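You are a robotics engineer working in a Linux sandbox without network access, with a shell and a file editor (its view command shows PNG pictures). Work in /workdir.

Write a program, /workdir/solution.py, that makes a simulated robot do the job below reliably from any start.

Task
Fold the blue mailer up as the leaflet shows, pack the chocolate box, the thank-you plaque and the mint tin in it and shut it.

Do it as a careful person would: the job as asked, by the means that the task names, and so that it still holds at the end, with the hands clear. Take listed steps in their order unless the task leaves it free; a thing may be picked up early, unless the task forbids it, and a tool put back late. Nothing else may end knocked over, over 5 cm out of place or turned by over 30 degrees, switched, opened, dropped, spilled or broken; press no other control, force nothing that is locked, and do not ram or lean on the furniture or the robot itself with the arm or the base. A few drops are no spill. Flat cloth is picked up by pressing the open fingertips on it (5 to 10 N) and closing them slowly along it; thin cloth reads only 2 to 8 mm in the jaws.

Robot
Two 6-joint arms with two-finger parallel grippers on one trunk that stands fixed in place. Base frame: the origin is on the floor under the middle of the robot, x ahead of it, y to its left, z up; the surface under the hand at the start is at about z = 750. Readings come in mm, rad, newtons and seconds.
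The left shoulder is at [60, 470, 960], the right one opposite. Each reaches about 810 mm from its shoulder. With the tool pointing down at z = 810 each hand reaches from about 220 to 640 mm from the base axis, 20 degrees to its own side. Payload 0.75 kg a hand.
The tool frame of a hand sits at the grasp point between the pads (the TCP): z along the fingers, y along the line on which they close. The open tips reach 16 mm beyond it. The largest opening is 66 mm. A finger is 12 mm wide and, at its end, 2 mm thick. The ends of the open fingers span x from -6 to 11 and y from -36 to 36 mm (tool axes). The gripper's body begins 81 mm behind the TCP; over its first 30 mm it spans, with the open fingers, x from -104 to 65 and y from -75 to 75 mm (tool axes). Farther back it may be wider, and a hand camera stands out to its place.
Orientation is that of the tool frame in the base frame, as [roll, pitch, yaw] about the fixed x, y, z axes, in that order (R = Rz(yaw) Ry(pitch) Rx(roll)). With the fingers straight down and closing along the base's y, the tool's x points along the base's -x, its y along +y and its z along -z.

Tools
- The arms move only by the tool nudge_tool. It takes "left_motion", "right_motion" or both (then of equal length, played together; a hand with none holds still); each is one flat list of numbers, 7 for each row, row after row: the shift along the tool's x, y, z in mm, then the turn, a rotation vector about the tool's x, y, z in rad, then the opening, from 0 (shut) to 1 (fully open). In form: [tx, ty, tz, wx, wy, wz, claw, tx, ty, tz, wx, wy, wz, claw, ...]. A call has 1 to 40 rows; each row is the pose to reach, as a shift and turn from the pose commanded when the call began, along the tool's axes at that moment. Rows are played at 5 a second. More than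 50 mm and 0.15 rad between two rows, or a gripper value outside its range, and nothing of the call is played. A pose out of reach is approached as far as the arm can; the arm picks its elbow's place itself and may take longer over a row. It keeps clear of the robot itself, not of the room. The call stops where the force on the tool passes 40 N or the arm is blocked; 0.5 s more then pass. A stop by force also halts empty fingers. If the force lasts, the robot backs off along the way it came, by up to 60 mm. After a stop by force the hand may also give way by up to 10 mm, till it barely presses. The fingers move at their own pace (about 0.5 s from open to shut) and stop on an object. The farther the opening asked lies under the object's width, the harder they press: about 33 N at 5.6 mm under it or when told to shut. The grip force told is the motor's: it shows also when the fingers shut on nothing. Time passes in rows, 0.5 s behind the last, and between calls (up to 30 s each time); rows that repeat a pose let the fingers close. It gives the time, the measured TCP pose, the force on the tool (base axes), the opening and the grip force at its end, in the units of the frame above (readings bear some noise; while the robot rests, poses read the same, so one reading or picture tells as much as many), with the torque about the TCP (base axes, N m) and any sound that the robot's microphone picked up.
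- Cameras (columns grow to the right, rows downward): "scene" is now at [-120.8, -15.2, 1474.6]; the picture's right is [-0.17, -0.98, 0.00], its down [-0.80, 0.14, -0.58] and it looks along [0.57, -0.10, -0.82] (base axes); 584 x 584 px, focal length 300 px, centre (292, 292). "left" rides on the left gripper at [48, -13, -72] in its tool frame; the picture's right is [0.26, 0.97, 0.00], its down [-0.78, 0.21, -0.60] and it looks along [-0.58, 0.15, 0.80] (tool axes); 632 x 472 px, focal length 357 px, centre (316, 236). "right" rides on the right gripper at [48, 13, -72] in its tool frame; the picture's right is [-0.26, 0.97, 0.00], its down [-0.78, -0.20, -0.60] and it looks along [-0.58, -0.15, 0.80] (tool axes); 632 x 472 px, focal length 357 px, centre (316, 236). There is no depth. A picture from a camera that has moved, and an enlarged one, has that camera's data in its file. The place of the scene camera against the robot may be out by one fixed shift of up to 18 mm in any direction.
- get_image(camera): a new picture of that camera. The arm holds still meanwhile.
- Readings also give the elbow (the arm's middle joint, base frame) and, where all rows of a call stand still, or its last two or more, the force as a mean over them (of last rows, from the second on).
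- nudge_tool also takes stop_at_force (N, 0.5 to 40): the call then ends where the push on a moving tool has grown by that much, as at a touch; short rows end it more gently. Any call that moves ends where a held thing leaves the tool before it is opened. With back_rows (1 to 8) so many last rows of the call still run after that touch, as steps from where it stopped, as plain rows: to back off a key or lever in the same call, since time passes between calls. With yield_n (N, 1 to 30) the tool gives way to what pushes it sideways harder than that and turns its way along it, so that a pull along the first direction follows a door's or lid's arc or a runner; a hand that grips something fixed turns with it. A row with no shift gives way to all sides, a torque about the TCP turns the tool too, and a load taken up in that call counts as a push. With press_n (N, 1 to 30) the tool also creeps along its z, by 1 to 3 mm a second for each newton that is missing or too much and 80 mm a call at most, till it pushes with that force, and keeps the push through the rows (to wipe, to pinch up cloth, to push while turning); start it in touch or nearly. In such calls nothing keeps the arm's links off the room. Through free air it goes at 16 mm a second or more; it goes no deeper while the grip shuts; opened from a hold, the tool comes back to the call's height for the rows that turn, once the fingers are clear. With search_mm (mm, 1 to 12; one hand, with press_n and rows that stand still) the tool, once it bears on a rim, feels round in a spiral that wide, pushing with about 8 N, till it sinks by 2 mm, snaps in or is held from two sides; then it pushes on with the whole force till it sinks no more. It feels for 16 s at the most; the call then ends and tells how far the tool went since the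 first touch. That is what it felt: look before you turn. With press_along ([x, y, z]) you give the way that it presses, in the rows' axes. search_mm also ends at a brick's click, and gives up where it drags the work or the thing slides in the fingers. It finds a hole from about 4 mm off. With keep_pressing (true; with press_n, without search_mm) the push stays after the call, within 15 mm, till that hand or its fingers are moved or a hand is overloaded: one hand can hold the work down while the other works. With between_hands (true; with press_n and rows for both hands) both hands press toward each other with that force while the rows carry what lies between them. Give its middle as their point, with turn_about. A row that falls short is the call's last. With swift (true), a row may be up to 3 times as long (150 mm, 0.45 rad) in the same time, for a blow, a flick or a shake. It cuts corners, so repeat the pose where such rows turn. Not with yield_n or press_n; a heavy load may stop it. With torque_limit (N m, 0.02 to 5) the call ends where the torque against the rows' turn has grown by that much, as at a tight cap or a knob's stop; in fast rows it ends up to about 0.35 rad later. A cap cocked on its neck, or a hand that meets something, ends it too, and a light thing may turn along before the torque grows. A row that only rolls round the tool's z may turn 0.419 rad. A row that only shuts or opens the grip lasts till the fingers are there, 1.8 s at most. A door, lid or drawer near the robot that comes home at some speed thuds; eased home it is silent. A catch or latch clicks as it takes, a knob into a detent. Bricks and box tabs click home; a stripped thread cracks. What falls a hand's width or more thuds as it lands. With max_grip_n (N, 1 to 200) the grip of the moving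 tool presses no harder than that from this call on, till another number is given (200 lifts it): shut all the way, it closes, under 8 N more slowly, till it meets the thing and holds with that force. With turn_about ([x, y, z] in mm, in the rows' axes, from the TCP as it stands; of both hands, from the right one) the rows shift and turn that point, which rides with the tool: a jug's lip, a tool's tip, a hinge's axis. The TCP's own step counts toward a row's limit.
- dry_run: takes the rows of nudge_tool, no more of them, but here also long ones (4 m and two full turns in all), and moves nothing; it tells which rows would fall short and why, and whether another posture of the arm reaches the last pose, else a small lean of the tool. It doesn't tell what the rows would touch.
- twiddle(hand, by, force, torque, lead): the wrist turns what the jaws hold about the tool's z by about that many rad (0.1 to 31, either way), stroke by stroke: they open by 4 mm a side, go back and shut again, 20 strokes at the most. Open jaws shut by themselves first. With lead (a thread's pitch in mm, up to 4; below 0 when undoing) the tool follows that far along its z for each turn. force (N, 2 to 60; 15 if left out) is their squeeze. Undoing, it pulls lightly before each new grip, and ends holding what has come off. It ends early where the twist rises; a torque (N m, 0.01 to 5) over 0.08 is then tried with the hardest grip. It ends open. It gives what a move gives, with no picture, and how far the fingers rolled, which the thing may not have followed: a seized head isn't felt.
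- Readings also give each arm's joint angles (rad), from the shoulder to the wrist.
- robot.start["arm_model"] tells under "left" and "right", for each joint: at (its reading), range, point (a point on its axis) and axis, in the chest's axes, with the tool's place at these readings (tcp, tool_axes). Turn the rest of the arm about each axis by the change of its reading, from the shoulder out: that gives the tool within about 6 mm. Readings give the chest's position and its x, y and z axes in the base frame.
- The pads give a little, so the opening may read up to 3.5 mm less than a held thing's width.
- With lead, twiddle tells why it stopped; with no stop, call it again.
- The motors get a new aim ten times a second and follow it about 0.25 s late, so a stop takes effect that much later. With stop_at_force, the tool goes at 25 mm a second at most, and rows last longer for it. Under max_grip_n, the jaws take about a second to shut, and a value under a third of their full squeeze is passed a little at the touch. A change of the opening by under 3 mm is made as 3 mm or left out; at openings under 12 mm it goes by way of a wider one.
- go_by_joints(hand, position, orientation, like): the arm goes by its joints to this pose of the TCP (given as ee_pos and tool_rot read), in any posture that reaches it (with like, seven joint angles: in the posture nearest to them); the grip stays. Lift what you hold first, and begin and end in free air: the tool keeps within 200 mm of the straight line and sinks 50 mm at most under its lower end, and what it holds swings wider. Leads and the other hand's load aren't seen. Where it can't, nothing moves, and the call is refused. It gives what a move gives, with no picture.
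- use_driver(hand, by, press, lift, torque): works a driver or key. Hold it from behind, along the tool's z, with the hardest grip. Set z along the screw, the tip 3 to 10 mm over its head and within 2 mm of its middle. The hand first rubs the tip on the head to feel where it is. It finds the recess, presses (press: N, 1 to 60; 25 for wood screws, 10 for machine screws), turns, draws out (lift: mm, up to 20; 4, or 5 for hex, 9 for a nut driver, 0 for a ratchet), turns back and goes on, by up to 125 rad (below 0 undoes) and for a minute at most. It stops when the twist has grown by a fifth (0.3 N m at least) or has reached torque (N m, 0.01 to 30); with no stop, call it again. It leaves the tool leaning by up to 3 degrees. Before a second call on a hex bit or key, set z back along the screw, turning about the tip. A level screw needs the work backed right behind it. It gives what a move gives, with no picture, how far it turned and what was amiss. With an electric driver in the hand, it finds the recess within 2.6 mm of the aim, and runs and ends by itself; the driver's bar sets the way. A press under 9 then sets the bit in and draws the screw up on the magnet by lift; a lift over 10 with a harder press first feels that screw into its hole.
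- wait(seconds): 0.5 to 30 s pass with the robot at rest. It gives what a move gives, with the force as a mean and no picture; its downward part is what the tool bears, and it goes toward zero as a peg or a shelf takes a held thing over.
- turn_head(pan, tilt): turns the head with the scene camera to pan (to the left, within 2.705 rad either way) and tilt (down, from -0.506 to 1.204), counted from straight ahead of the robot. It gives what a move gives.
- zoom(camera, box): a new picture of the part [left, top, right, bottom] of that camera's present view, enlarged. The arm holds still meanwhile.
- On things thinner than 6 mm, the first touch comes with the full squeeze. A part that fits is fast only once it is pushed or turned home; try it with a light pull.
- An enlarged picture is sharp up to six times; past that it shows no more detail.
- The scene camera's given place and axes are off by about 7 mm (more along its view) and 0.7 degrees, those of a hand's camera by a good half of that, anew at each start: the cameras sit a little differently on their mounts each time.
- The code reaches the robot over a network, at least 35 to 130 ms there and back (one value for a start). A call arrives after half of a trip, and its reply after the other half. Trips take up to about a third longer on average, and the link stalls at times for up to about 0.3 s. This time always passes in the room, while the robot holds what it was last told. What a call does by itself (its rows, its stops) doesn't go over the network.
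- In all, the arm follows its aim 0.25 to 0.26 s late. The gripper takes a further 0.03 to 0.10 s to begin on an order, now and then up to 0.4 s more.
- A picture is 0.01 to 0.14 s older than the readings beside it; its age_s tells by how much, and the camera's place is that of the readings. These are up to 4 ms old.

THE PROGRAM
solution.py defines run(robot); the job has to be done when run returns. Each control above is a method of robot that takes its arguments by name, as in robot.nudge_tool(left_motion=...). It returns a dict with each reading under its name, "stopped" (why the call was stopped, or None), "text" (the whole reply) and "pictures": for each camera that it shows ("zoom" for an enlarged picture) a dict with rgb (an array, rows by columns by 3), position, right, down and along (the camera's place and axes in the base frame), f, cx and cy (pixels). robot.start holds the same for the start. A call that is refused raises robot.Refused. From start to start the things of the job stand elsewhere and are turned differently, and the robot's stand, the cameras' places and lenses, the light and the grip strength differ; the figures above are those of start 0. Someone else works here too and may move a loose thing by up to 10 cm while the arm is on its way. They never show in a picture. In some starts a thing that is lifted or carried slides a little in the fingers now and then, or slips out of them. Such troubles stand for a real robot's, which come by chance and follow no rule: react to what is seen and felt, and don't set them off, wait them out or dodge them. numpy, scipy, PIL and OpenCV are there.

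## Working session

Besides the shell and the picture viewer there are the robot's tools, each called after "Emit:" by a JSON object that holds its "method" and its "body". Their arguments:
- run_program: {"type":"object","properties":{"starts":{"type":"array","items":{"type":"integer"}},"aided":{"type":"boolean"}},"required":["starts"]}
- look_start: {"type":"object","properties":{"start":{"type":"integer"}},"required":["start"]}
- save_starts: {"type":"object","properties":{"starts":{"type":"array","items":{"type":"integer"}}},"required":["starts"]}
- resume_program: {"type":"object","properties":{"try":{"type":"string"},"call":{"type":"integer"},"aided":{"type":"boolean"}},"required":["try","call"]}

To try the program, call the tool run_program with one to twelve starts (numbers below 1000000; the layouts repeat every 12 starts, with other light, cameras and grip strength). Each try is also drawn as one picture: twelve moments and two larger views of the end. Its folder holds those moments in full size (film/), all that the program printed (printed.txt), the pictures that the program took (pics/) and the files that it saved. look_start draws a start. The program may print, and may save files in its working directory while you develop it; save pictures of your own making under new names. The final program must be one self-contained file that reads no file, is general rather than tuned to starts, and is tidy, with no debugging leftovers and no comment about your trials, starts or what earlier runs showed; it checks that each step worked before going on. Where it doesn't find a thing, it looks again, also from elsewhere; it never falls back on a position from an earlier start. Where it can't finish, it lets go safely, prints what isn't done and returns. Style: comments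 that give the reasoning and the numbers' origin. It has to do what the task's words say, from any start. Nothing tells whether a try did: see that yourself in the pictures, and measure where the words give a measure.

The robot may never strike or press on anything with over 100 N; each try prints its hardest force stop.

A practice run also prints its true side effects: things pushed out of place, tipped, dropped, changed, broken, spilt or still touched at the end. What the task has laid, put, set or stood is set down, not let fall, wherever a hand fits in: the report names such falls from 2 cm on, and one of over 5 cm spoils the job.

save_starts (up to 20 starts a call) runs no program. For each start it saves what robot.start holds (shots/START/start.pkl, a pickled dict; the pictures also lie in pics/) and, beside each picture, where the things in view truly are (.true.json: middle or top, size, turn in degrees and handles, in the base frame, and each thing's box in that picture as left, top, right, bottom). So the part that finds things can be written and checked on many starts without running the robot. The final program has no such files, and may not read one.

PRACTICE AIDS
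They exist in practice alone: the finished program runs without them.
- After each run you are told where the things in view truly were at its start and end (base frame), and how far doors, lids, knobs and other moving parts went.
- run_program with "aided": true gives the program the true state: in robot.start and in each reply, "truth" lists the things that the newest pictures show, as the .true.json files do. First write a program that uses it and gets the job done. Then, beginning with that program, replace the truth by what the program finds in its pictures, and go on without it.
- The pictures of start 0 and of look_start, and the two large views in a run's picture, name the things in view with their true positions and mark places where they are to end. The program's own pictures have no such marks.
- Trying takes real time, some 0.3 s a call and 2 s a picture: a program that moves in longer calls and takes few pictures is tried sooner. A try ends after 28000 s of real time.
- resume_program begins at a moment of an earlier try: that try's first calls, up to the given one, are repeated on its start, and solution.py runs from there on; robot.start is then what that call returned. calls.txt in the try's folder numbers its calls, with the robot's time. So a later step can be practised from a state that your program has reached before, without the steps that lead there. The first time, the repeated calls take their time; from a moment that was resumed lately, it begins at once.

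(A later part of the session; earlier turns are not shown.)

```bash
cd /workdir && wc -l dev/src/*.py && cat dev/src/p1.py
```

```text
  250 dev/src/p1.py
  411 dev/src/p2.py
  249 dev/src/p3.py
  848 dev/src/p4.py
 1758 total
"""Folds a roll-end mailer from its flat blank, packs three things in it and shuts it.

The arms' readings are degrees off and the folds need millimetres, so the program first calibrates
both arms and all cameras on the blank's known outline. After that the scene camera measures the
mailer's place and fold angles before and after every step, and a step that has not taken is redone.

Lengths are in mm, forces in N; angles are in degrees, except joint angles (rad).
"""
import re
from collections import defaultdict, namedtuple
from contextlib import suppress
from functools import partial

import cv2
import numpy as np
from scipy import ndimage
from scipy.spatial.transform import Rotation


class Trouble(Exception):
    """A step cannot go on as planned."""


# ---------------------------------------------------------------------------------- geometry

def rx(deg):
    c, s = np.cos(np.radians(deg)), np.sin(np.radians(deg))
    return np.array([[1, 0, 0], [0, c, -s], [0, s, c]])


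def ry(deg):
    c, s = np.cos(np.radians(deg)), np.sin(np.radians(deg))
    return np.array([[c, 0, s], [0, 1, 0], [-s, 0, c]])


def rz(deg):
    c, s = np.cos(np.radians(deg)), np.sin(np.radians(deg))
    return np.array([[c, -s, 0], [s, c, 0], [0, 0, 1]])


def rotvec(matrix):
    return Rotation.from_matrix(matrix).as_rotvec()


def rotmat(vector):
    return cv2.Rodrigues(np.array(vector, float))[0]


def unit(v):
    return np.asarray(v, float) / np.linalg.norm(v, axis=-1, keepdims=True)


def wrap(deg, period=360):
    return (deg + period / 2) % period - period / 2


def grid(*axes):
    """All combinations of the axes' values, one to a row."""
    return np.stack(np.meshgrid(*axes, indexing='ij'), -1).reshape(-1, len(axes))


TABLE = 750.0
DECK_X, DECK_Z = 168.0, 833.0     # front top edge of the robot's own deck, which overhangs the table


def placed(pose):
    """Rotation and origin of a frame that lies on the table at pose = (x, y, yaw)."""
    return rz(pose[2]), np.array([pose[0], pose[1], TABLE])


# ---------------------------------------------------------------------------------- the arms

HANDS = ('left', 'right')
SIDE = {'left': 1, 'right': -1}
OTHER = {'left': 'right', 'right': 'left'}

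# Links and joint ranges from robot.start["arm_model"]. Both arms are built alike; the left one
# only counts three of its joints the other way round.
UPPER_ARM, FOREARM, WRIST_TO_TCP = np.array([59.55, 0, 300.0]), 300.0, 199.7
JOINT_MIN = np.array([-3.054, -1.815, 0.035, -3.054, -1.832, -3.054])
JOINT_MAX = np.array([3.054, 1.221, 3.106, 3.054, 2.199, 3.054])
JOINT_SIGN = {'left': np.array([-1, 1, 1, -1, 1, -1]), 'right': np.ones(6)}
FLANGE = np.array([[0, 0, 1.0], [0, 1, 0], [-1, 0, 0]])
DOWN = np.diag([-1.0, 1, -1])
JAWS = 66.0
# The fingers in the tool frame, measured in the hand cameras' pictures: the end of the shut pair, and
# three edges near the end of an open one. A finger's outer flank slopes by 22 degrees.
FINGERTIP = np.array([2.8, 0, 15.4])
FINGER_EDGES = (((-0.1, 32.4, 15.4), (5.7, 32.4, 15.4)),
                ((-2.7, 32.6, 13.5), (-6.0, 33.4, 3.3)),
                ((8.1, 35.0, 13.5), (10.2, 39.2, 3.3)))


def shoulder(hand):
    return np.array([60.0, 470.0 * SIDE[hand], 960.0])


def chain(hand, q):
    """TCP, tool axes, joint axes and a point on each joint axis."""
    a = np.degrees(q)
    top, turn = shoulder(hand), rz(a[0])
    upper = turn @ ry(a[1])
    elbow = top + upper @ UPPER_ARM
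    fore = upper @ ry(a[2] - 90)
    wrist = elbow + fore[:, 0] * FOREARM
    rolled = fore @ rx(a[3])
    end = rolled @ ry(a[4]) @ rx(a[5])
    axes = np.array([[0, 0, 1.0], turn[:, 1], turn[:, 1], fore[:, 0], rolled[:, 1], end[:, 0]])
    return wrist + end[:, 0] * WRIST_TO_TCP, end @ FLANGE, axes, np.array([top, top, elbow, wrist, wrist, wrist])


def forward(hand, q):
    return chain(hand, q)[:2]


def flipped(q):
    """The other wrist posture that gives the same tool pose."""
    return q + [0, 0, 0, np.pi, -2 * q[4], np.pi]


def inverse(hand, tcp, rot, near=None):
    """Elbow-up joint angles: the wrist posture nearest to near, else the one bent downward."""
    wrist = tcp - rot[:, 2] * WRIST_TO_TCP - shoulder(hand)
    span, upper = np.linalg.norm(wrist), np.linalg.norm(UPPER_ARM)
    if not 30 < span < upper + FOREARM - 0.01:
        raise Trouble(f'the {hand} arm cannot reach that far')
    crank = np.arctan2(UPPER_ARM[0], UPPER_ARM[2])
    q1 = np.arctan2(wrist[1], wrist[0])
    q2 = (np.arctan2(np.hypot(*wrist[:2]), wrist[2]) - crank
          - np.arccos((upper**2 + span**2 - FOREARM**2) / (2 * upper * span)))
    q3 = np.pi + crank - np.arccos((upper**2 + FOREARM**2 - span**2) / (2 * upper * FOREARM))
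    m = (rz(np.degrees(q1)) @ ry(np.degrees(q2 + q3) - 90)).T @ rot @ FLANGE.T
    q = np.array([q1, q2, q3, np.arctan2(m[1, 0], -m[2, 0]), np.arccos(np.clip(m[0, 0], -1, 1)),
                  np.arctan2(m[0, 1], m[0, 2])])
    if near is None:
        return q
    return min((near + wrap(k - near, 2 * np.pi) for k in (q, flipped(q))), key=lambda k: np.abs(k - near).sum())


def arm_balls(hand, q, opening):
    """Balls (middle, radius) that together hold the arm, to tell what it hides."""
    tcp, rot, _, (top, _, elbow, wrist, _, _) = chain(hand, q)
    balls = [((0, s * (opening / 2 + y), z), r) for s in (1, -1) for y, z, r in ((0, 8, 11), (6, -12, 19), (12, -42, 28))]
    balls += [((0, y, -82), 34) for y in (-55, 0, 55)] + [((0, 0, z), 52) for z in (-130, -170, -210)]
    balls += [((50, 0, -82), 28), ((-40, 0, -118), 30), ((-85, 0, -114), 40)]
    links = np.r_[np.linspace(wrist, elbow, 7), np.linspace(elbow, top, 7)]
    return [(tcp + rot @ middle, r) for middle, r in balls] + [(middle, 52) for middle in links]


def tool(azimuth, tilt, roll=0):
    """Fingers that lean by tilt from straight down, toward azimuth.

    At roll 0 the jaws close level and the hand camera is underneath; at 180 it is on top.
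    """
    return rz(azimuth) @ ry(-tilt) @ DOWN @ rz(roll)


# ---------------------------------------------------------------------------------- the mailer
# Its frame: origin on the table under the middle of the base, u toward the lid, v to the left.
# All sizes are measured on the flat blank; the creases lie in the card's middle plane.

CARD = 2.8
MID = CARD / 2
HALF_DEPTH, HALF_WIDTH = 56.5, 98.1     # from the middle of the base to its creases
FRONT_EDGE, LID_CREASE, TUCK_CREASE = -130.5, 131.4, 241.4
WING_CREASE, WING_EDGE = 87.2, 152.0
INNER_EDGE = 251.5                      # free edge of an inner wall, between its tabs


class Panel:
    """A flat convex piece of the blank that turns up about hinge (two points, in the turn's sense)."""

    def __init__(self, parent, hinge, outline, cut):
        self.parent, self.outline = parent, np.array(outline, float)
        self.hinge = np.array([*hinge[0], 0.0])
        self.axis = unit(np.array([*hinge[1], 0.0]) - self.hinge)
        ends = np.roll(self.outline, -1, axis=0)
        self.normals = unit((ends - self.outline)[:, ::-1] * [1, -1])
        self.normals *= np.sign(((self.outline - self.outline.mean(0)) * self.normals).sum(1))[:, None]
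        self.reach = (self.outline * self.normals).sum(1)
        # Points every 4 mm along the rim; cut has a "c" for each side that is a cut, not a crease.
        rim = [(*(a + unit(b - a) * along), 0, *normal, 0, kind == 'c')
               for a, b, normal, kind in zip(self.outline, ends, self.normals, cut)
               for length in [np.linalg.norm(b - a)] if length > 6
               for along in np.linspace(2.5, length - 2.5, int(length / 4))]
        rim = np.array([p for p in rim if not is_notch_or_tab(*p[:2])], float)
        self.rim, self.outward, self.cut = rim[:, :3], rim[:, 3:6], rim[:, 6] > 0

    def outside(self, points):
        """How far points of the panel's plane lie outside it; below zero inside."""
        return (points[:, :2] @ self.normals.T - self.reach).max(1)


def is_notch_or_tab(u, v):
    return (u < FRONT_EDGE + 1 and abs(v) < 14) or (abs(v) > INNER_EDGE - 1 and 16 < abs(u) < 43)


def make_panels():
    def strip(near, far, half):
        return [(near, half), (far, half), (far, -half), (near, -half)]

    def across(u):
        return (u, 0), (u, -np.sign(u))

    tuck = [(TUCK_CREASE, 82), (284, 82), (295, 79), (304, 70.5), (307, 59)]
    panels = {
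        'base': Panel(None, across(1), strip(-HALF_DEPTH, HALF_DEPTH, HALF_WIDTH), '----'),
        'front wall': Panel('base', across(-HALF_DEPTH), strip(-HALF_DEPTH, FRONT_EDGE, 94.9), '-c--'),
        'back wall': Panel('base', across(HALF_DEPTH), strip(HALF_DEPTH, LID_CREASE, 94.9), '----'),
        'lid': Panel('back wall', across(LID_CREASE), strip(LID_CREASE, TUCK_CREASE, WING_CREASE), '----'),
        'tuck flap': Panel('lid', across(TUCK_CREASE), tuck + [(u, -v) for u, v in tuck[::-1]], 'c' * 9 + '-')}
    ear = [(59.3, 94.9), (59.3, 143), (63, 146.5), (113.5, 146.5), (127, 121), (128.5, 94.9)]
    wing = [(132, WING_CREASE), (134, 100), (137.5, 111), (146, 124), (160, 138), (178.5, WING_EDGE),
            (209.5, WING_EDGE), (231.5, WING_CREASE)]

    def band(near, far, half_near, half_far):
        return [(half_near, near), (half_far, far), (-half_far, far), (-half_near, near)]

    for hand, s in SIDE.items():
        for name, parent, outline, cut in (
                ('back ear', 'back wall', ear, 'ccccc-'),
                ('front ear', 'front wall', [(-u, v) for u, v in ear], 'ccccc-'),
                ('wing', 'lid', wing, 'ccccccc-'),
                ('outer wall', 'base', band(HALF_WIDTH, 173.3, 57.5, 57.5), 'c-c-'),
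                ('wall top', hand + ' outer wall', band(173.3, 180.1, 53.5, 53.5), 'c-c-'),
                ('inner wall', hand + ' wall top', band(180.1, INNER_EDGE, 53.5, 50.7), 'ccc-')):
            crease = s * outline[0][1]
            panels[f'{hand} {name}'] = Panel(parent, ((0, crease), (s, crease)), np.array(outline) * [1, s], cut)
    return panels


PANELS = make_panels()


def panel_frames(pose, angles):
    """Rotation and origin that carry each panel from the flat blank to where it is folded."""
    rot, origin = placed(pose)
    frames = {None: (rot, origin + [0, 0, MID])}
    for name, panel in PANELS.items():
        rot, origin = frames[panel.parent]
        turn = rotmat(np.radians(angles.get(name, 0)) * panel.axis)
        frames[name] = rot @ turn, origin + rot @ (panel.hinge - turn @ panel.hinge)
    del frames[None]
    return frames


# The things to pack, in the order of the stack: length, width and height.
THINGS = {'chocolate box': (110, 50, 17), 'thank-you plaque': (90, 52, 16), 'mint tin': (70, 45, 16)}
# Their colours against the table's grey, as log(red / green) and log(green / blue).
TINTS = {'chocolate box': (1.2, 0.0), 'thank-you plaque': (0.39, 0.48), 'mint tin': (-0.62, 0.35)}
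```

```bash
cd /workdir && cat dev/src/p2.py
```

```text
# ---------------------------------------------------------------------------------- pictures

class View:
    """A picture with its camera's place, as given and as corrected."""

    def __init__(self, picture):
        self.f, self.centre = picture['f'], np.array([picture['cx'], picture['cy']])
        self.given = np.array(picture['position']), np.c_[picture['right'], picture['down'], picture['along']]
        self.eye, self.axes = self.given
        self.covered = np.zeros(picture['rgb'].shape[:2], np.uint8)
        self.rgb = cv2.GaussianBlur(picture['rgb'].astype(np.float32), (0, 0), 0.7)
        red, blue = self.rgb[..., 0], self.rgb[..., 2]
        self.chroma = blue - red
        # In light or shade the card's (b - r) / (b + r) is over 0.3; table and robot stay under 0.1.
        self.blue = np.clip((self.chroma / (blue + red + 12) - 0.1) / 0.2, 0, 1)
        # Each pixel votes for card or against it. The black fingers and the box's dark inside abstain.
        self.vote = np.where((self.blue < 0.5) & (self.rgb.max(2) < 45), 0, self.blue - 0.5).astype(np.float32)

    def project(self, points, camera=None):
        eye, axes = camera or (self.eye, self.axes)
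        local = (points - eye) @ axes
        return self.centre + self.f * local[..., :2] / np.maximum(local[..., 2:], 1)

    def on_level(self, pixels, z):
        rays = np.c_[(pixels - self.centre) / self.f, np.ones(len(pixels))] @ self.axes.T
        return self.eye + rays * (z - self.eye[2]) / rays[:, 2:]

    def pixels_per_mm(self, point):
        return self.f / ((point - self.eye) @ self.axes[:, 2])

    @staticmethod
    def sample(image, pixels, outside=0.0):
        return ndimage.map_coordinates(image, [pixels[..., 1] - 0.5, pixels[..., 0] - 0.5], order=1, cval=outside)

    def cover(self, balls):
        for centre, radius in balls:
            cv2.circle(self.covered, tuple(int(k) for k in self.project(centre)),
                       int(radius * abs(self.pixels_per_mm(centre))), 1, -1)

    def unseen(self, points):
        """Which points lie behind the deck or behind an arm."""
        rays = points - self.eye
        hidden = (points + rays * (DECK_Z - points[..., 2:]) / rays[..., 2:])[..., 0] < DECK_X + 6
        hidden &= (points[..., 2] < DECK_Z) & (self.eye[2] > DECK_Z)
        return hidden | (self.sample(self.covered, self.project(points)) > 0)


def shifted(camera, change):
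    """A camera moved by change[:3] and turned by change[3:] degrees, both along its own axes."""
    eye, axes = camera
    return eye + axes @ change[:3], axes @ rotmat(np.radians(change[3:]))


class Edges:
    """Where the rims of the panels should show in a view, and where the blue really ends near them.

    A rim shows against the table, or, where it is cut, by the brown flutes of its cut face.
    """

    def __init__(self, view, frames, reach, names=PANELS, against_table=False):
        parts = []
        for name in names:
            (rot, origin), panel = frames[name], PANELS[name]
            lift = MID * np.sign((view.eye - origin) @ rot[:, 2])
            local, count = panel.rim + [0, 0, lift], len(panel.rim)
            parts.append((np.full(count, name, object), local, local @ rot.T + origin, panel.outward @ rot.T,
                          np.tile(rot[:, 2], (count, 1)), panel.cut))
        owner, local, points, outward, normal, cut = map(np.concatenate, zip(*parts))
        rays = unit(points - view.eye)
        squareness = np.abs((rays * normal).sum(1))
        cut_face = -(rays * outward).sum(1) * CARD
        hidden, backed = view.unseen(points), np.zeros(len(points), bool)
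        for name, frame in frames.items():
            depth, gap = self._pierce(view.eye, points, name, frame)
            hidden |= (owner != name) & (gap < 1.5) & (depth < 0.998)
            backed |= (owner != name) & (self._pierce(view.eye, points + 3 * outward, name, frame)[1] < 0.5)
        pixels = view.project(points)
        margin = np.minimum(pixels, np.array(view.blue.shape[::-1]) - pixels).min(1)
        use = ~hidden & (squareness > 0.15) & (margin > 6) & ((points - view.eye) @ view.axes[:, 2] > 20)
        use &= ~backed if against_table else ~backed | (cut & (cut_face > 1.2))
        pixels, points, outward = pixels[use], points[use], outward[use]
        along = unit(view.project(points + np.cross(outward, normal[use])) - pixels)
        across = along[:, ::-1] * [1, -1]
        across *= np.sign(((view.project(points + outward) - pixels) * across).sum(1))[:, None]
        offset, found = self._search(view, pixels, across, reach, against_table)
        self.expected = owner[use]
        self.owner, self.local, self.points = self.expected[found], local[use][found], points[found]
        self.seen, self.across = (pixels + across * offset[:, None])[found], across[found]
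        self.offset, self.view = offset[found], view

    @staticmethod
    def _pierce(eye, points, name, frame):
        """Where the rays to the points meet a panel: as a share of their length, and how far they miss it."""
        rot, origin = frame
        start, rays = (eye - origin) @ rot, (points - eye) @ rot
        steep = np.where(np.abs(rays[:, 2]) < 1e-6, 1e-6, rays[:, 2])
        depth = -start[2] / steep
        slant = np.minimum(MID * np.hypot(rays[:, 0], rays[:, 1]) / np.abs(steep), 30)
        return depth, PANELS[name].outside(start + rays * depth[:, None]) - slant

    @staticmethod
    def _search(view, pixels, across, reach, against_table):
        """The steepest fall of the blue within reach pixels of each point, to a part of a pixel."""
        steps = np.arange(-reach - 5, reach + 5.01, 0.5)
        lines = pixels[:, None] + across[:, None] * steps[None, :, None]
        blue, chroma = view.sample(view.blue, lines), view.sample(view.chroma, lines)

        def ahead(values, shift):
            return values[:, 10 + shift:len(steps) - 10 + shift]

        good = ahead(blue, -5) - np.minimum(ahead(blue, 3), ahead(blue, 6)) > 0.5
        if against_table:     # the table is redder than the card; the black fingers are not
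            red = view.sample(view.rgb[..., 0], lines)
            good &= ahead(red, 10) > np.maximum(1.3 * ahead(red, -5), 30)
        fall = (ahead(chroma, -1) - ahead(chroma, 1)) / (np.abs(ahead(chroma, -5)) + 10)
        merit = np.where(good, fall, 0) * (1 - 0.4 * np.abs(steps[10:-10]) / reach)
        rows, best = np.arange(len(pixels)), merit.argmax(1)
        window = np.clip(best[:, None] + np.arange(-3, 4), 0, fall.shape[1] - 1)
        weight = np.maximum((ahead(chroma, -1) - ahead(chroma, 1))[rows[:, None], window], 1e-3)**2
        return (steps[10:-10][window] * weight).sum(1) / weight.sum(1), merit[rows, best] > 0.08

    def misfit(self, frames=None, camera=None):
        """Pixels by which the found edges miss the rims, for other folds or another camera."""
        points = self.points
        if frames:
            points = points.copy()
            for name in set(self.owner):
                mine = self.owner == name
                points[mine] = self.local[mine] @ frames[name][0].T + frames[name][1]
        return ((self.view.project(points, camera) - self.seen) * self.across).sum(1)

    def support(self, names=PANELS):
        """How many rim points of these panels were found, and how many should have been."""
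        return tuple(sum(name in names for name in owners) for owners in (self.owner, self.expected))


def robust_fit(misfit, spread, scale, start=None):
    """Least squares in which errors well over scale count for little.

    spread is how far each unknown is expected to lie from 0.
    """
    spread = np.array(spread, float)
    x = np.zeros(len(spread)) if start is None else start
    for _ in range(8):
        errors = misfit(x) / scale
        slopes = np.array([(misfit(x + step) / scale - errors) * 1e3 for step in np.diag(spread * 1e-3)])
        weighted = slopes / (1 + errors**2)
        step = np.linalg.solve(weighted @ slopes.T + np.eye(len(x)), -weighted @ errors - x / spread)
        x = x + step * spread
        if np.abs(step).max() < 0.002:
            break
    return x


class Sighting:
    """Finds the mailer's pose and fold angles in a view from the scene camera."""

    def __init__(self, view, near):
        self.view, self.scale = view, view.pixels_per_mm(placed(near)[1])
        # The votes are counted in cells of about 1.5 mm; what is hidden abstains.
        self.cell = max(1, round(1.5 * self.scale))
        rows, columns = (np.arange(n // self.cell) for n in view.blue.shape)
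        pixels = (grid(rows, columns)[:, ::-1] + 0.5) * self.cell
        vote = np.where(view.unseen(view.on_level(pixels, TABLE)), 0, view.sample(view.vote, pixels))
        self.vote = (vote.reshape(len(rows), -1) * (self.cell / self.scale)**2).astype(np.float32)

    def silhouette(self, frames):
        mask = np.zeros(self.vote.shape, np.uint8)
        for name, (rot, origin) in frames.items():
            corners = self.view.project(PANELS[name].outline @ rot.T[:2] + origin) / self.cell - 0.5
            cv2.fillConvexPoly(mask, np.round(16 * corners).astype(np.int32), 1, shift=4)
        return mask

    def score(self, pose, angles, names=PANELS):
        """High where the silhouette covers the blue and no more, and the named panels' rims lie on edges."""
        frames, reach = panel_frames(pose, angles), 2.5 * self.scale
        edges = Edges(self.view, frames, reach, names)
        return ((self.vote * self.silhouette(frames)).sum() / 15
                + (1.5 - 0.5 * np.abs(edges.offset) / reach).sum() - 0.5 * len(edges.expected))

    def search(self, pose, angles, span, turn):
        """The pose within span mm and turn degrees at which the silhouette fits best."""
        for span, turn in ((span, turn), (span / 4, turn / 4)):
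            margin = int(span * self.scale / self.cell) + 1
            vote, best = np.pad(self.vote, margin), []
            for yaw in pose[2] + np.linspace(-turn, turn, 13):
                mask = self.silhouette(panel_frames((*pose[:2], yaw), angles)).astype(np.float32)
                _, score, _, corner = cv2.minMaxLoc(cv2.matchTemplate(vote, mask, cv2.TM_CCORR))
                best.append((score, corner, yaw))
            _, corner, yaw = max(best)
            pixel = self.view.project(placed(pose)[1]) + (np.array(corner) - margin) * self.cell
            pose = np.r_[self.view.on_level(pixel[None], TABLE)[0, :2], yaw]
        return pose

    def scan(self, pose, angles, name, low, high):
        """The best angle for one fold. Where the picture does not tell, it stays as it is."""
        def best(candidates):
            return max(candidates, key=lambda angle: self.score(pose, {**angles, name: angle}, carried(name))
                       - 0.02 * abs(angle - angles[name]))

        return best(best(np.arange(low, high + 0.1, 3)) + np.array([0, -1, 1, -2, 2]))

    def fit(self, pose, angles, free, reaches=(8, 4, 2.5)):
        """Refines the pose and the free fold angles on the edges within reaches (mm) of the rims."""
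        def changed(x):
            return pose + x[:3], {**angles, **{name: angles[name] + d for name, d in zip(free, x[3:])}}

        for reach in reaches:
            edges = Edges(self.view, panel_frames(pose, angles), reach * self.scale)
            pose, angles = changed(robust_fit(lambda x: edges.misfit(panel_frames(*changed(x))),
                                              [20, 20, 10] + [2] * len(free), reach * self.scale / 3))
        return pose, angles

    def measure(self, pose, angles, doubts, within):
        """Score, pose and angles, from a guess that is right within so many mm and the range of each fold in doubt."""
        angles = dict(angles)
        for span, turn in ((within, 48), (12, 4)):
            pose = self.search(pose, angles, span, turn)
            pose, _ = self.fit(pose, angles, [], (8, 4))
            for name, (low, high) in doubts.items():
                angles[name] = self.scan(pose, angles, name, low, high)
            angles.update(dict.fromkeys(locked(angles), 90.0))
        pose, angles = self.fit(pose, angles, [name for name in angles if name not in locked(angles)
                                               and (abs(angles[name]) > 5 or name in doubts)])
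        return self.score(pose, angles), pose, angles

    def agreement(self, pose, angles, reach):
        """The share of the silhouette in view that is blue, and of its rims that show within reach mm."""
        frames = panel_frames(pose, angles)
        vote = self.vote[(self.silhouette(frames) > 0) & (self.vote != 0)]
        found, expected = Edges(self.view, frames, reach * self.scale).support()
        return (vote > 0).sum() / max(len(vote), 1), found / max(expected, 40)


def locked(angles):
    """The folds that are held square: a rolled side with its ears and, once both are rolled, the other walls."""
    rolled = [hand for hand in HANDS if angles[f'{hand} outer wall'] > 80]
    return [name for name in PANELS if name.split()[0] in rolled and 'wing' not in name
            or name in ('front wall', 'back wall') and len(rolled) == 2]


def carried(name):
    """A panel and those that hang on it."""
    return [name] + [below for child, panel in PANELS.items() if panel.parent == name for below in carried(child)]


def table_colour(view):
    """The grey table's colour, which carries the light's and the camera's cast."""
    spots = grid(np.arange(240, 560, 10), np.arange(-480, 480, 10), [TABLE])
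    pixels = view.project(spots[~view.unseen(spots)])
    colours = np.stack([view.sample(view.rgb[..., k], pixels) for k in range(3)], 1)
    colours = colours[(colours[:, 0] > 0.7 * colours[:, 2]) & (colours.sum(1) > 150)]
    return np.median(colours, axis=0) if len(colours) else np.full(3, 128.0)


def thing_outline(view, name, grey):
    """The convex outline, in pixels, of the largest patch of a thing's colour over the table, or None."""
    logs = np.log(view.rgb / grey + 0.01)
    tint = np.stack([logs[..., 0] - logs[..., 1], logs[..., 1] - logs[..., 2]], -1)
    mask = np.linalg.norm(tint - TINTS[name], axis=-1) < 0.45 * np.linalg.norm(TINTS[name])
    # Thin fringes and the flutes' brown go; the gaps that the lettering leaves are closed.
    size = int(5 * view.pixels_per_mm(np.array([400, 0, TABLE]))) | 1
    mask = cv2.morphologyEx((mask & (view.rgb.max(2) > 15)).astype(np.uint8), cv2.MORPH_CLOSE, np.ones((3, 3)))
    mask = cv2.morphologyEx(mask, cv2.MORPH_OPEN, cv2.getStructuringElement(cv2.MORPH_ELLIPSE, (size, size)))
    best = None
    for contour in cv2.findContours(mask, cv2.RETR_EXTERNAL, cv2.CHAIN_APPROX_NONE)[0]:
        spot = view.on_level(contour[:, 0].mean(0, keepdims=True), TABLE + 15)[0]
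        area = cv2.contourArea(contour) / view.pixels_per_mm(spot)**2
        if 150 < spot[0] < 750 and abs(spot[1]) < 620 and 400 < area < 12000 and (best is None or area > best[0]):
            best = area, cv2.convexHull(contour)[:, 0] + 0.5


def fit_thing(view, name, outline, floor=0):
    """The pose of a thing that lies flat at height floor, and by how many mm its outline misses."""
    size = np.array(THINGS[name], float)
    corners = grid([-0.5, 0.5], [-0.5, 0.5], [0, 1]) * size + [0, 0, floor]
    ways = np.array([rz(a)[:2, 0] for a in range(0, 360, 5)])
    extent = (outline @ ways.T).max(0)
    middle = view.on_level(outline.mean(0, keepdims=True), TABLE + floor + size[2] / 2)[0]
    scale = view.pixels_per_mm(middle)

    def misfit(pose):
        rot, origin = placed(pose)
        errors = ((view.project(corners @ rot.T + origin) @ ways.T).max(0) - extent) / scale
        return errors - np.clip(errors.mean(), 0, 1 + 1.5 / scale)     # blur takes a little off all round

    guesses = [np.r_[middle[:2], yaw] for yaw in range(0, 180, 30)]
    pose = min((guess + robust_fit(lambda x: misfit(guess + x), [50, 50, 50], 6) for guess in guesses),
               key=lambda pose: misfit(pose).std())
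    return pose, np.sqrt(np.mean(misfit(pose)**2))


# ---------------------------------------------------------------------------------- calibration

class Calibration:
    """What is wrong in the readings: for each arm an offset of each joint, a shift of its foot and
    a shift and turn of its camera; for the scene camera a shift and turn."""

    # Expected sizes, from the task's figures: degrees for joints and turns, mm for shifts.
    ARM_SPREAD = [2, 1.5, 1.5, 5, 2, 3] + [6] * 3 + [4] * 3 + [0.5] * 3
    SPREAD = np.array(ARM_SPREAD * 2 + [12] * 3 + [1] * 3, float)

    def __init__(self):
        self.values = np.zeros(len(self.SPREAD))
        self.shots = []     # (camera, view, read joint angles, number of the blank's pose)
        self.poses = []     # where the blank lay
        self.mounts = {}    # each hand camera's given place and axes in its tool frame

    def arm(self, hand, values=None):
        part = (self.values if values is None else values)[15 * HANDS.index(hand):]
        return np.radians(part[:6]), part[6:9], part[9:15]

    def camera(self, name, view, q=None, values=None):
        values = self.values if values is None else values
        if name == 'scene':
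            return shifted(view.given, values[30:36])
        offsets, shift, mount = self.arm(name, values)
        (tcp, rot), (eye, axes) = forward(name, q + offsets), self.mounts[name]
        return shifted((tcp + shift + rot @ eye, rot @ axes), mount)

    def blank_at(self, pose):
        """The pictures that follow show the flat blank near this pose."""
        self.poses.append(np.array(pose, float))

    def add(self, name, view, q=None):
        """Takes in a picture of the flat blank, with its camera set roughly right."""
        if name != 'scene':
            tcp, rot = forward(name, q)
            self.mounts.setdefault(name, ((view.given[0] - tcp) @ rot, rot.T @ view.given[1]))
        view.eye, view.axes = self.camera(name, view, q)
        frames = panel_frames(self.poses[-1], {})
        if name != 'scene':
            self._aim(view, frames)
        for reach in (24, 12, 6, 3) if name != 'scene' else (8, 4):
            edges = Edges(view, frames, reach, against_table=True)
            camera = view.eye, view.axes
            change = robust_fit(lambda x: edges.misfit(camera=shifted(camera, x)), [10] * 3 + [3] * 3, reach / 4)
            view.eye, view.axes = shifted(camera, change)
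        self.shots.append((name, view, q, len(self.poses) - 1))

    @staticmethod
    def _aim(view, frames):
        """Turns a hand camera till blue lies inside the blank's outline and table outside it."""
        inside = np.concatenate([(PANELS[n].rim - 10 * PANELS[n].outward) @ r.T + o for n, (r, o) in frames.items()])
        outside = np.concatenate([(PANELS[n].rim + 14 * PANELS[n].outward) @ r.T + o for n, (r, o) in frames.items()])
        clear = np.min([PANELS[n].outside((outside - o) @ r) for n, (r, o) in frames.items()], axis=0) > 8
        vote = cv2.GaussianBlur(view.vote, (0, 0), 5)

        def score(turn):
            camera = shifted((view.eye, view.axes), np.r_[0, 0, 0, turn])
            return (view.sample(vote, view.project(inside[clear], camera)).sum()
                    - view.sample(vote, view.project(outside[clear], camera)).sum())

        turns = grid(np.arange(-12, 12.1, 2), np.arange(-12, 12.1, 2), np.arange(-10, 10.1, 2.5))
        view.eye, view.axes = shifted((view.eye, view.axes), np.r_[0, 0, 0, max(turns, key=score)])

    def _fingertips(self, hand, reach):
        """Ties a hand camera to its open fingertips: gives their misfit as a function of the unknowns."""
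        views = [view for name, view, _, _ in self.shots if name == hand]
        # The fingers stand still in all of a hand's pictures, dark against whatever passes behind them.
        image, view = np.percentile([view.rgb[..., 2] for view in views], 70, axis=0), views[0]
        camera = shifted(self.mounts[hand], self.arm(hand)[2])
        points, across = [], []
        for side in (1, -1):
            lines = [np.linspace(a, b, 14) * [1, side, 1] for a, b in FINGER_EDGES]
            middle = view.project(np.concatenate(lines), camera).mean(0)
            for line in lines:
                first, last = view.project(line[[0, -1]], camera)
                normal = unit(last - first)[::-1] * [1, -1]
                points.extend(line)
                across.extend([normal * np.sign(normal @ (first - middle))] * len(line))
        points, across = np.array(points), np.array(across)
        steps, pixels = np.arange(-reach, reach + 0.1, 0.2), view.project(points, camera)
        lines = pixels[:, None] + across[:, None] * steps[None, :, None]
        rise = view.sample(image, lines + across[:, None]) - view.sample(image, lines - across[:, None])
        seen = pixels + across * steps[rise.argmax(1), None]
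        return lambda x: ((view.project(points, shifted(self.mounts[hand], self.arm(hand, x)[2])) - seen)
                          * across).sum(1)

    def solve(self):
        """Fits all unknowns to all pictures; gives each camera's share of rim found within 2 pixels."""
        size = len(self.SPREAD)
        for reach, scale in ((3, 20), (12, 4), (5, 1.2), (3, 0.8)):
            found = [Edges(view, panel_frames(self.poses[k], {}), reach, against_table=True)
                     for _, view, _, k in self.shots]
            tips = [self._fingertips(hand, reach + 2) for hand in self.mounts if scale < 10]

            def misfit(x):
                errors = [tip(x) for tip in tips]
                for (name, view, q, k), edges in zip(self.shots, found):
                    # Moving the blank looks the same as moving the camera the other way.
                    eye, axes = self.camera(name, view, q, x[:size])
                    (rot, origin), (new_rot, new_origin) = placed(self.poses[k]), placed(
                        self.poses[k] + x[size + 3 * k:size + 3 * k + 3])
                    back = rot @ new_rot.T
                    errors.append(edges.misfit(camera=(origin + back @ (eye - new_origin), back @ axes)))
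                return np.concatenate(errors)

            spread = np.r_[self.SPREAD, [30, 30, 10] * len(self.poses)]
            x = robust_fit(misfit, spread, scale, np.r_[self.values, np.zeros(len(spread) - size)])
            self.values = x[:size]
            self.poses = list(self.poses + x[size:].reshape(-1, 3))
            for name, view, q, _ in self.shots:
                view.eye, view.axes = self.camera(name, view, q)
        counts = defaultdict(int)
        for name, view, _, k in self.shots:
            counts[name] += np.array(Edges(view, panel_frames(self.poses[k], {}), 2, against_table=True).support())
        return {name: found / max(expected, 1) for name, (found, expected) in counts.items()}
```

```bash
cd /workdir && cat dev/src/p3.py
```

```text
# ---------------------------------------------------------------------------------- moving

# The joints are soft and have friction. Measured in free air and against the table, a joint rests
# lower than told by SAG, trails by LAG the way it last turned, and gives way by STIFFNESS (N m / rad).
SAG = np.radians([0, 0.7, 0.25, 0, 0.15, 0])
LAG = np.radians([0.1, 0.85, 0.47, 0.25, 0.2, 0.15])
STIFFNESS = np.array([50, 265, 227, 14, 45, 10.4])
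UP = np.array([0, 0, 1.0])

# Where the working fingertip is to go, in the rig's frame, and the force it is to exert there.
# rot and opening stay as they are if left out; rows sets the pace, a fifth of a second each.
Goal = namedtuple('Goal', 'tip rot opening rows force', defaults=(None, None, None, (0, 0, 0)))


def between(first, last, share):
    return first @ rotmat(share * rotvec(first.T @ last))


def turn_between(first, last):
    return np.linalg.norm(rotvec(first.T @ last))


class Arm:
    """Moves one fingertip to true places, by commanding what the soft, miscalibrated arm needs."""

    def __init__(self, rig, hand):
        self.rig, self.hand, self.side = rig, hand, SIDE[hand]
        self.opening = self.width()
        self.finger = 0         # the one that works: 1 or -1 along the tool's y, or 0 for their middle
        self.laden = False      # whether it carries one of the things
        self.way_back = []      # joint angles and openings since the hand last stood free
        self.sent = self.reading()     # the commanded pose
        self.restart()

    def restart(self):
        """Goes on from where the arm really is."""
        self.q = self.joints()
        self.trail, self.bias, self.force = np.zeros(6), np.zeros(6), np.zeros(3)

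    def width(self):
        return self.rig.reply[f'{self.hand}_width']

    def load(self):
        return np.linalg.norm(self.rig.reply[f'{self.hand}_contact_force'])

    def reading(self):
        reply = self.rig.reply
        return (np.array(reply[f'{self.hand}_ee_pos']),
                Rotation.from_euler('xyz', reply[f'{self.hand}_tool_rot']).as_matrix())

    def joints(self):
        """The joint angles as read; the tool's pose gives them more finely than their own readings."""
        coarse = np.delete(self.rig.reply[f'{self.hand}_joint angles'], 2) * JOINT_SIGN[self.hand]
        return inverse(self.hand, *self.reading(), coarse)

    def tip_in_tool(self, opening):
        return FINGERTIP + [0, self.finger * opening / 2, 0]

    def tip_at(self, q):
        offsets, shift, _ = self.rig.calibration.arm(self.hand)
        (tcp, rot), (axes, origin) = forward(self.hand, q + offsets), self.rig.frame
        return (tcp + shift + rot @ self.tip_in_tool(self.opening) - origin) @ axes, axes.T @ rot

    def aim(self):
        """Where the fingertip is meant to be, and the tool's axes."""
        return self.tip_at(self.q)

    def miss(self):
        """How far the fingertip is from there."""
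        return self.tip_at(self.joints())[0] - self.aim()[0]

    def balls(self):
        offsets, shift, _ = self.rig.calibration.arm(self.hand)
        return [(middle + shift, radius) for middle, radius in arm_balls(self.hand, self.joints() + offsets, self.width())]

    def joints_for(self, tip, rot, opening, near=None, flip=False):
        offsets, shift, _ = self.rig.calibration.arm(self.hand)
        axes, origin = self.rig.frame
        tcp = origin + axes @ (tip - rot @ self.tip_in_tool(opening)) - shift
        q = inverse(self.hand, tcp, axes @ rot, None if near is None else near + offsets)
        q = (wrap(flipped(q), 2 * np.pi) if flip else q) - offsets
        if np.any(q < JOINT_MIN + 0.02) or np.any(q > JOINT_MAX - 0.02):
            raise Trouble(f'the {self.hand} arm would pass a joint limit')
        return q

    def plan(self, goals):
        """Joint angles, opening and force for each row of a way along straight lines."""
        (tip, rot), opening, force, q, steps = self.aim(), self.opening, self.force, self.q, []
        for goal in goals:
            to_tip, to_force = np.array(goal.tip, float), np.array(goal.force, float)
            to_rot = rot if goal.rot is None else goal.rot
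            to_opening = opening if goal.opening is None else goal.opening
            rows = goal.rows or int(max(np.linalg.norm(to_tip - tip) / 30, turn_between(rot, to_rot) / 0.11)) + 1
            for share in np.arange(1, rows + 1) / rows:
                width = opening + share * (to_opening - opening)
                q = self.joints_for(tip + share * (to_tip - tip), between(rot, to_rot, share), width, q)
                steps.append((q, width, force + share * (to_force - force)))
            tip, rot, opening, force = to_tip, to_rot, to_opening, to_force
        return steps

    def command(self, q, opening, force):
        """The pose to send so that the joints come to q and the fingertip exerts the force."""
        self.trail = np.clip(self.trail + (q - self.q) / np.radians(0.15), -1, 1)
        self.q, self.opening, self.force = q, opening, force
        tcp, rot, axes, points = chain(self.hand, q)
        torque = np.cross(axes, tcp + rot @ self.tip_in_tool(opening) - points) @ (self.rig.frame[0] @ force) / 1000
        return (*forward(self.hand, q - SAG + LAG * self.trail + self.bias + torque / STIFFNESS), opening)

    def go(self, *goals, **options):
        self.rig.move({self: goals}, **options)

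    def bear(self, *goals):
        """Goes through goals that press ever harder, while the reading, friction and all, stays well off the 40 N stop."""
        for goal in goals:
            self.go(goal)
            if self.load() > 25:
                self.rig.wait(3)     # a crease gives way meanwhile
                if self.load() > 25:
                    break

    def learn(self, gain=0.8):
        """Makes up for the error that is left in free air. The first joint's is half friction."""
        self.bias = self.bias + gain * np.array([0.5, 1, 1, 1, 1, 1]) * (self.q - self.joints())

    def swing(self, tip, rot, opening, flip=False):
        """Goes to a new posture through free air, turning all joints evenly; flip bends the wrist upward."""
        goal = self.joints_for(np.array(tip, float), rot, opening, flip=flip)
        self.bias = np.zeros(6)
        if self.q[4] * goal[4] < 0:     # rows cannot lead the wrist through its straight posture
            straight = self.q + (goal - self.q) * self.q[4] / (self.q[4] - goal[4])
            bend = np.array([0, 0, 0, 0, 0.2 * np.sign(self.q[4]), 0])
            self._turn_joints(straight + bend, opening)
            self.hop(straight - bend)
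        self._turn_joints(goal, opening)
        self.free()

    def _turn_joints(self, goal, opening):
        # A joint moves the fingers by up to 700 mm a radian; this keeps a row under about 40 mm.
        rows = int(np.linalg.norm((goal - self.q) * [17, 17, 14, 8, 8, 8])) + 1
        self.rig.play({self: [(q, opening, np.zeros(3)) for q in np.linspace(self.q, goal, rows + 1)[1:]]})

    def hop(self, q):
        """A short move by joints."""
        self.trail = np.clip(self.trail + (q - self.q) / np.radians(0.15), -1, 1)
        self.q = q
        self.reset_command(*forward(self.hand, q))

    def reset_command(self, tcp, rot):
        """Rows count from the commanded pose, which no reading tells. After this it is known exactly."""
        self.sent, q = self.reading(), inverse(self.hand, tcp, rot, self.joints())
        self.rig.call('go_by_joints', hand=self.hand, position=tcp.tolist(),
                      orientation=Rotation.from_matrix(rot).as_euler('xyz').tolist(),
                      like=np.insert(q * JOINT_SIGN[self.hand], 2, 0).tolist())
        self.sent = tcp, rot

    def free(self):
        """Notes that the hand stands free here."""
        self.way_back = [(self.q, self.opening)]

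    def back_off(self):
        """Returns along the way it came to where it last stood free, which puts back what it carries."""
        steps = [(q, opening, np.zeros(3)) for q, opening in self.way_back[::-1]]
        dropped, self.laden = self.laden and self.width() < 30, False
        if len(steps) > 1 and not dropped:     # what has dropped may lie on that way
            self.rig.play({self: steps}, max_grip_n=200)
        self.free()


class Rig:
    """The robot, with its newest readings and the frame in which goals are given."""

    def __init__(self, robot):
        self.robot, self.reply, self.heard = robot, robot.start, ''
        self.calibration, self.frame = Calibration(), placed((0, 0, 0))
        self.arms = [Arm(self, hand) for hand in HANDS]

    def call(self, control, **arguments):
        try:
            reply = getattr(self.robot, control)(**arguments)
        except self.robot.Refused as refusal:
            raise Trouble(f'{control} was refused: {refusal}') from None
        if 'left_ee_pos' in reply:
            self.reply = reply
        self.heard += ''.join(line for line in reply['text'].splitlines() if line.startswith('heard'))
        return reply

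    def wait(self, seconds):
        self.call('wait', seconds=seconds)

    def move(self, ways, **options):
        """Plays a list of goals for each arm in ways, together."""
        self.play({arm: arm.plan(goals) for arm, goals in ways.items()}, **options)

    def play(self, plans, **options):
        count = max(map(len, plans.values()))
        plans = {arm: plan + plan[-1:] * (count - len(plan)) for arm, plan in plans.items()}
        held = {arm: (*arm.sent, arm.opening) for arm in self.arms}
        poses = {arm: [held[arm]] + [arm.command(*step) for step in plans[arm]] for arm in plans}
        # A row may be 50 mm and 0.15 rad long at most; longer ones are split for both hands alike.
        rows = []
        for k in range(count):
            pairs = {arm: poses[arm][k:k + 2] for arm in plans}
            parts = 1 + int(max(max(np.linalg.norm(b[0] - a[0]) / 48, turn_between(a[1], b[1]) / 0.145)
                                for a, b in pairs.values()))
            rows += [(k, {arm: (a[0] + share * (b[0] - a[0]), between(a[1], b[1], share), a[2] + share * (b[2] - a[2]))
                          for arm, (a, b) in pairs.items()}) for share in np.arange(1, parts + 1) / parts]
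        done = shortfalls = 0
        try:
            while done < len(rows):
                before = {arm: arm.sent for arm in plans}
                reply = self._send([row for _, row in rows[done:done + 40]], options)
                stop, short = reply['stopped'], next((reply[key] for key in reply if 'out of reach' in key), None)
                last = re.search(r'row (\d+)', stop or short or '')
                played = int(last[1]) - 1 if last else min(40, len(rows) - done)
                done += played
                if stop:     # every stop makes the present pose the commanded one, for both hands
                    for arm in self.arms:
                        arm.sent = arm.reading()
                    # Card that slides out between the fingers is reported as lost, but that is meant to happen.
                    if 'held thing left' not in stop or any(arm.laden for arm in plans):
                        raise Trouble(stop)
                    rows = [(k, {**held, **row}) for k, row in rows]
                elif short:     # the call has ended somewhere in this row, which is left out
                    for arm in plans:
                        arm.reset_command(*(rows[done - 1][1][arm][:2] if played else before[arm]))
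                    done, shortfalls = done + 1, shortfalls + 1
                    if shortfalls > 2:
                        raise Trouble(short)
        except Trouble:
            count = max(0, rows[min(done, len(rows) - 1)][0] - 2)
            for arm in self.arms:
                arm.restart()
            raise
        finally:
            for arm, plan in plans.items():
                arm.way_back += [step[:2] for step in plan[:count]]
        if any(arm.laden and arm.width() < 30 for arm in plans):
            raise Trouble('the thing has slipped from the fingers')

    def _send(self, rows, options):
        motions = {f'{arm.hand}_motion': [float(number) for tcp, rot, opening in (row[arm] for row in rows)
                                          for number in (*(tcp - arm.sent[0]) @ arm.sent[1], *rotvec(arm.sent[1].T @ rot),
                                                         np.clip(opening / JAWS, 0, 1))] for arm in rows[0]}
        reply = self.call('nudge_tool', **motions, **options)
        for arm, (tcp, rot, _) in rows[-1].items():
            arm.sent = tcp, rot
        return reply
```

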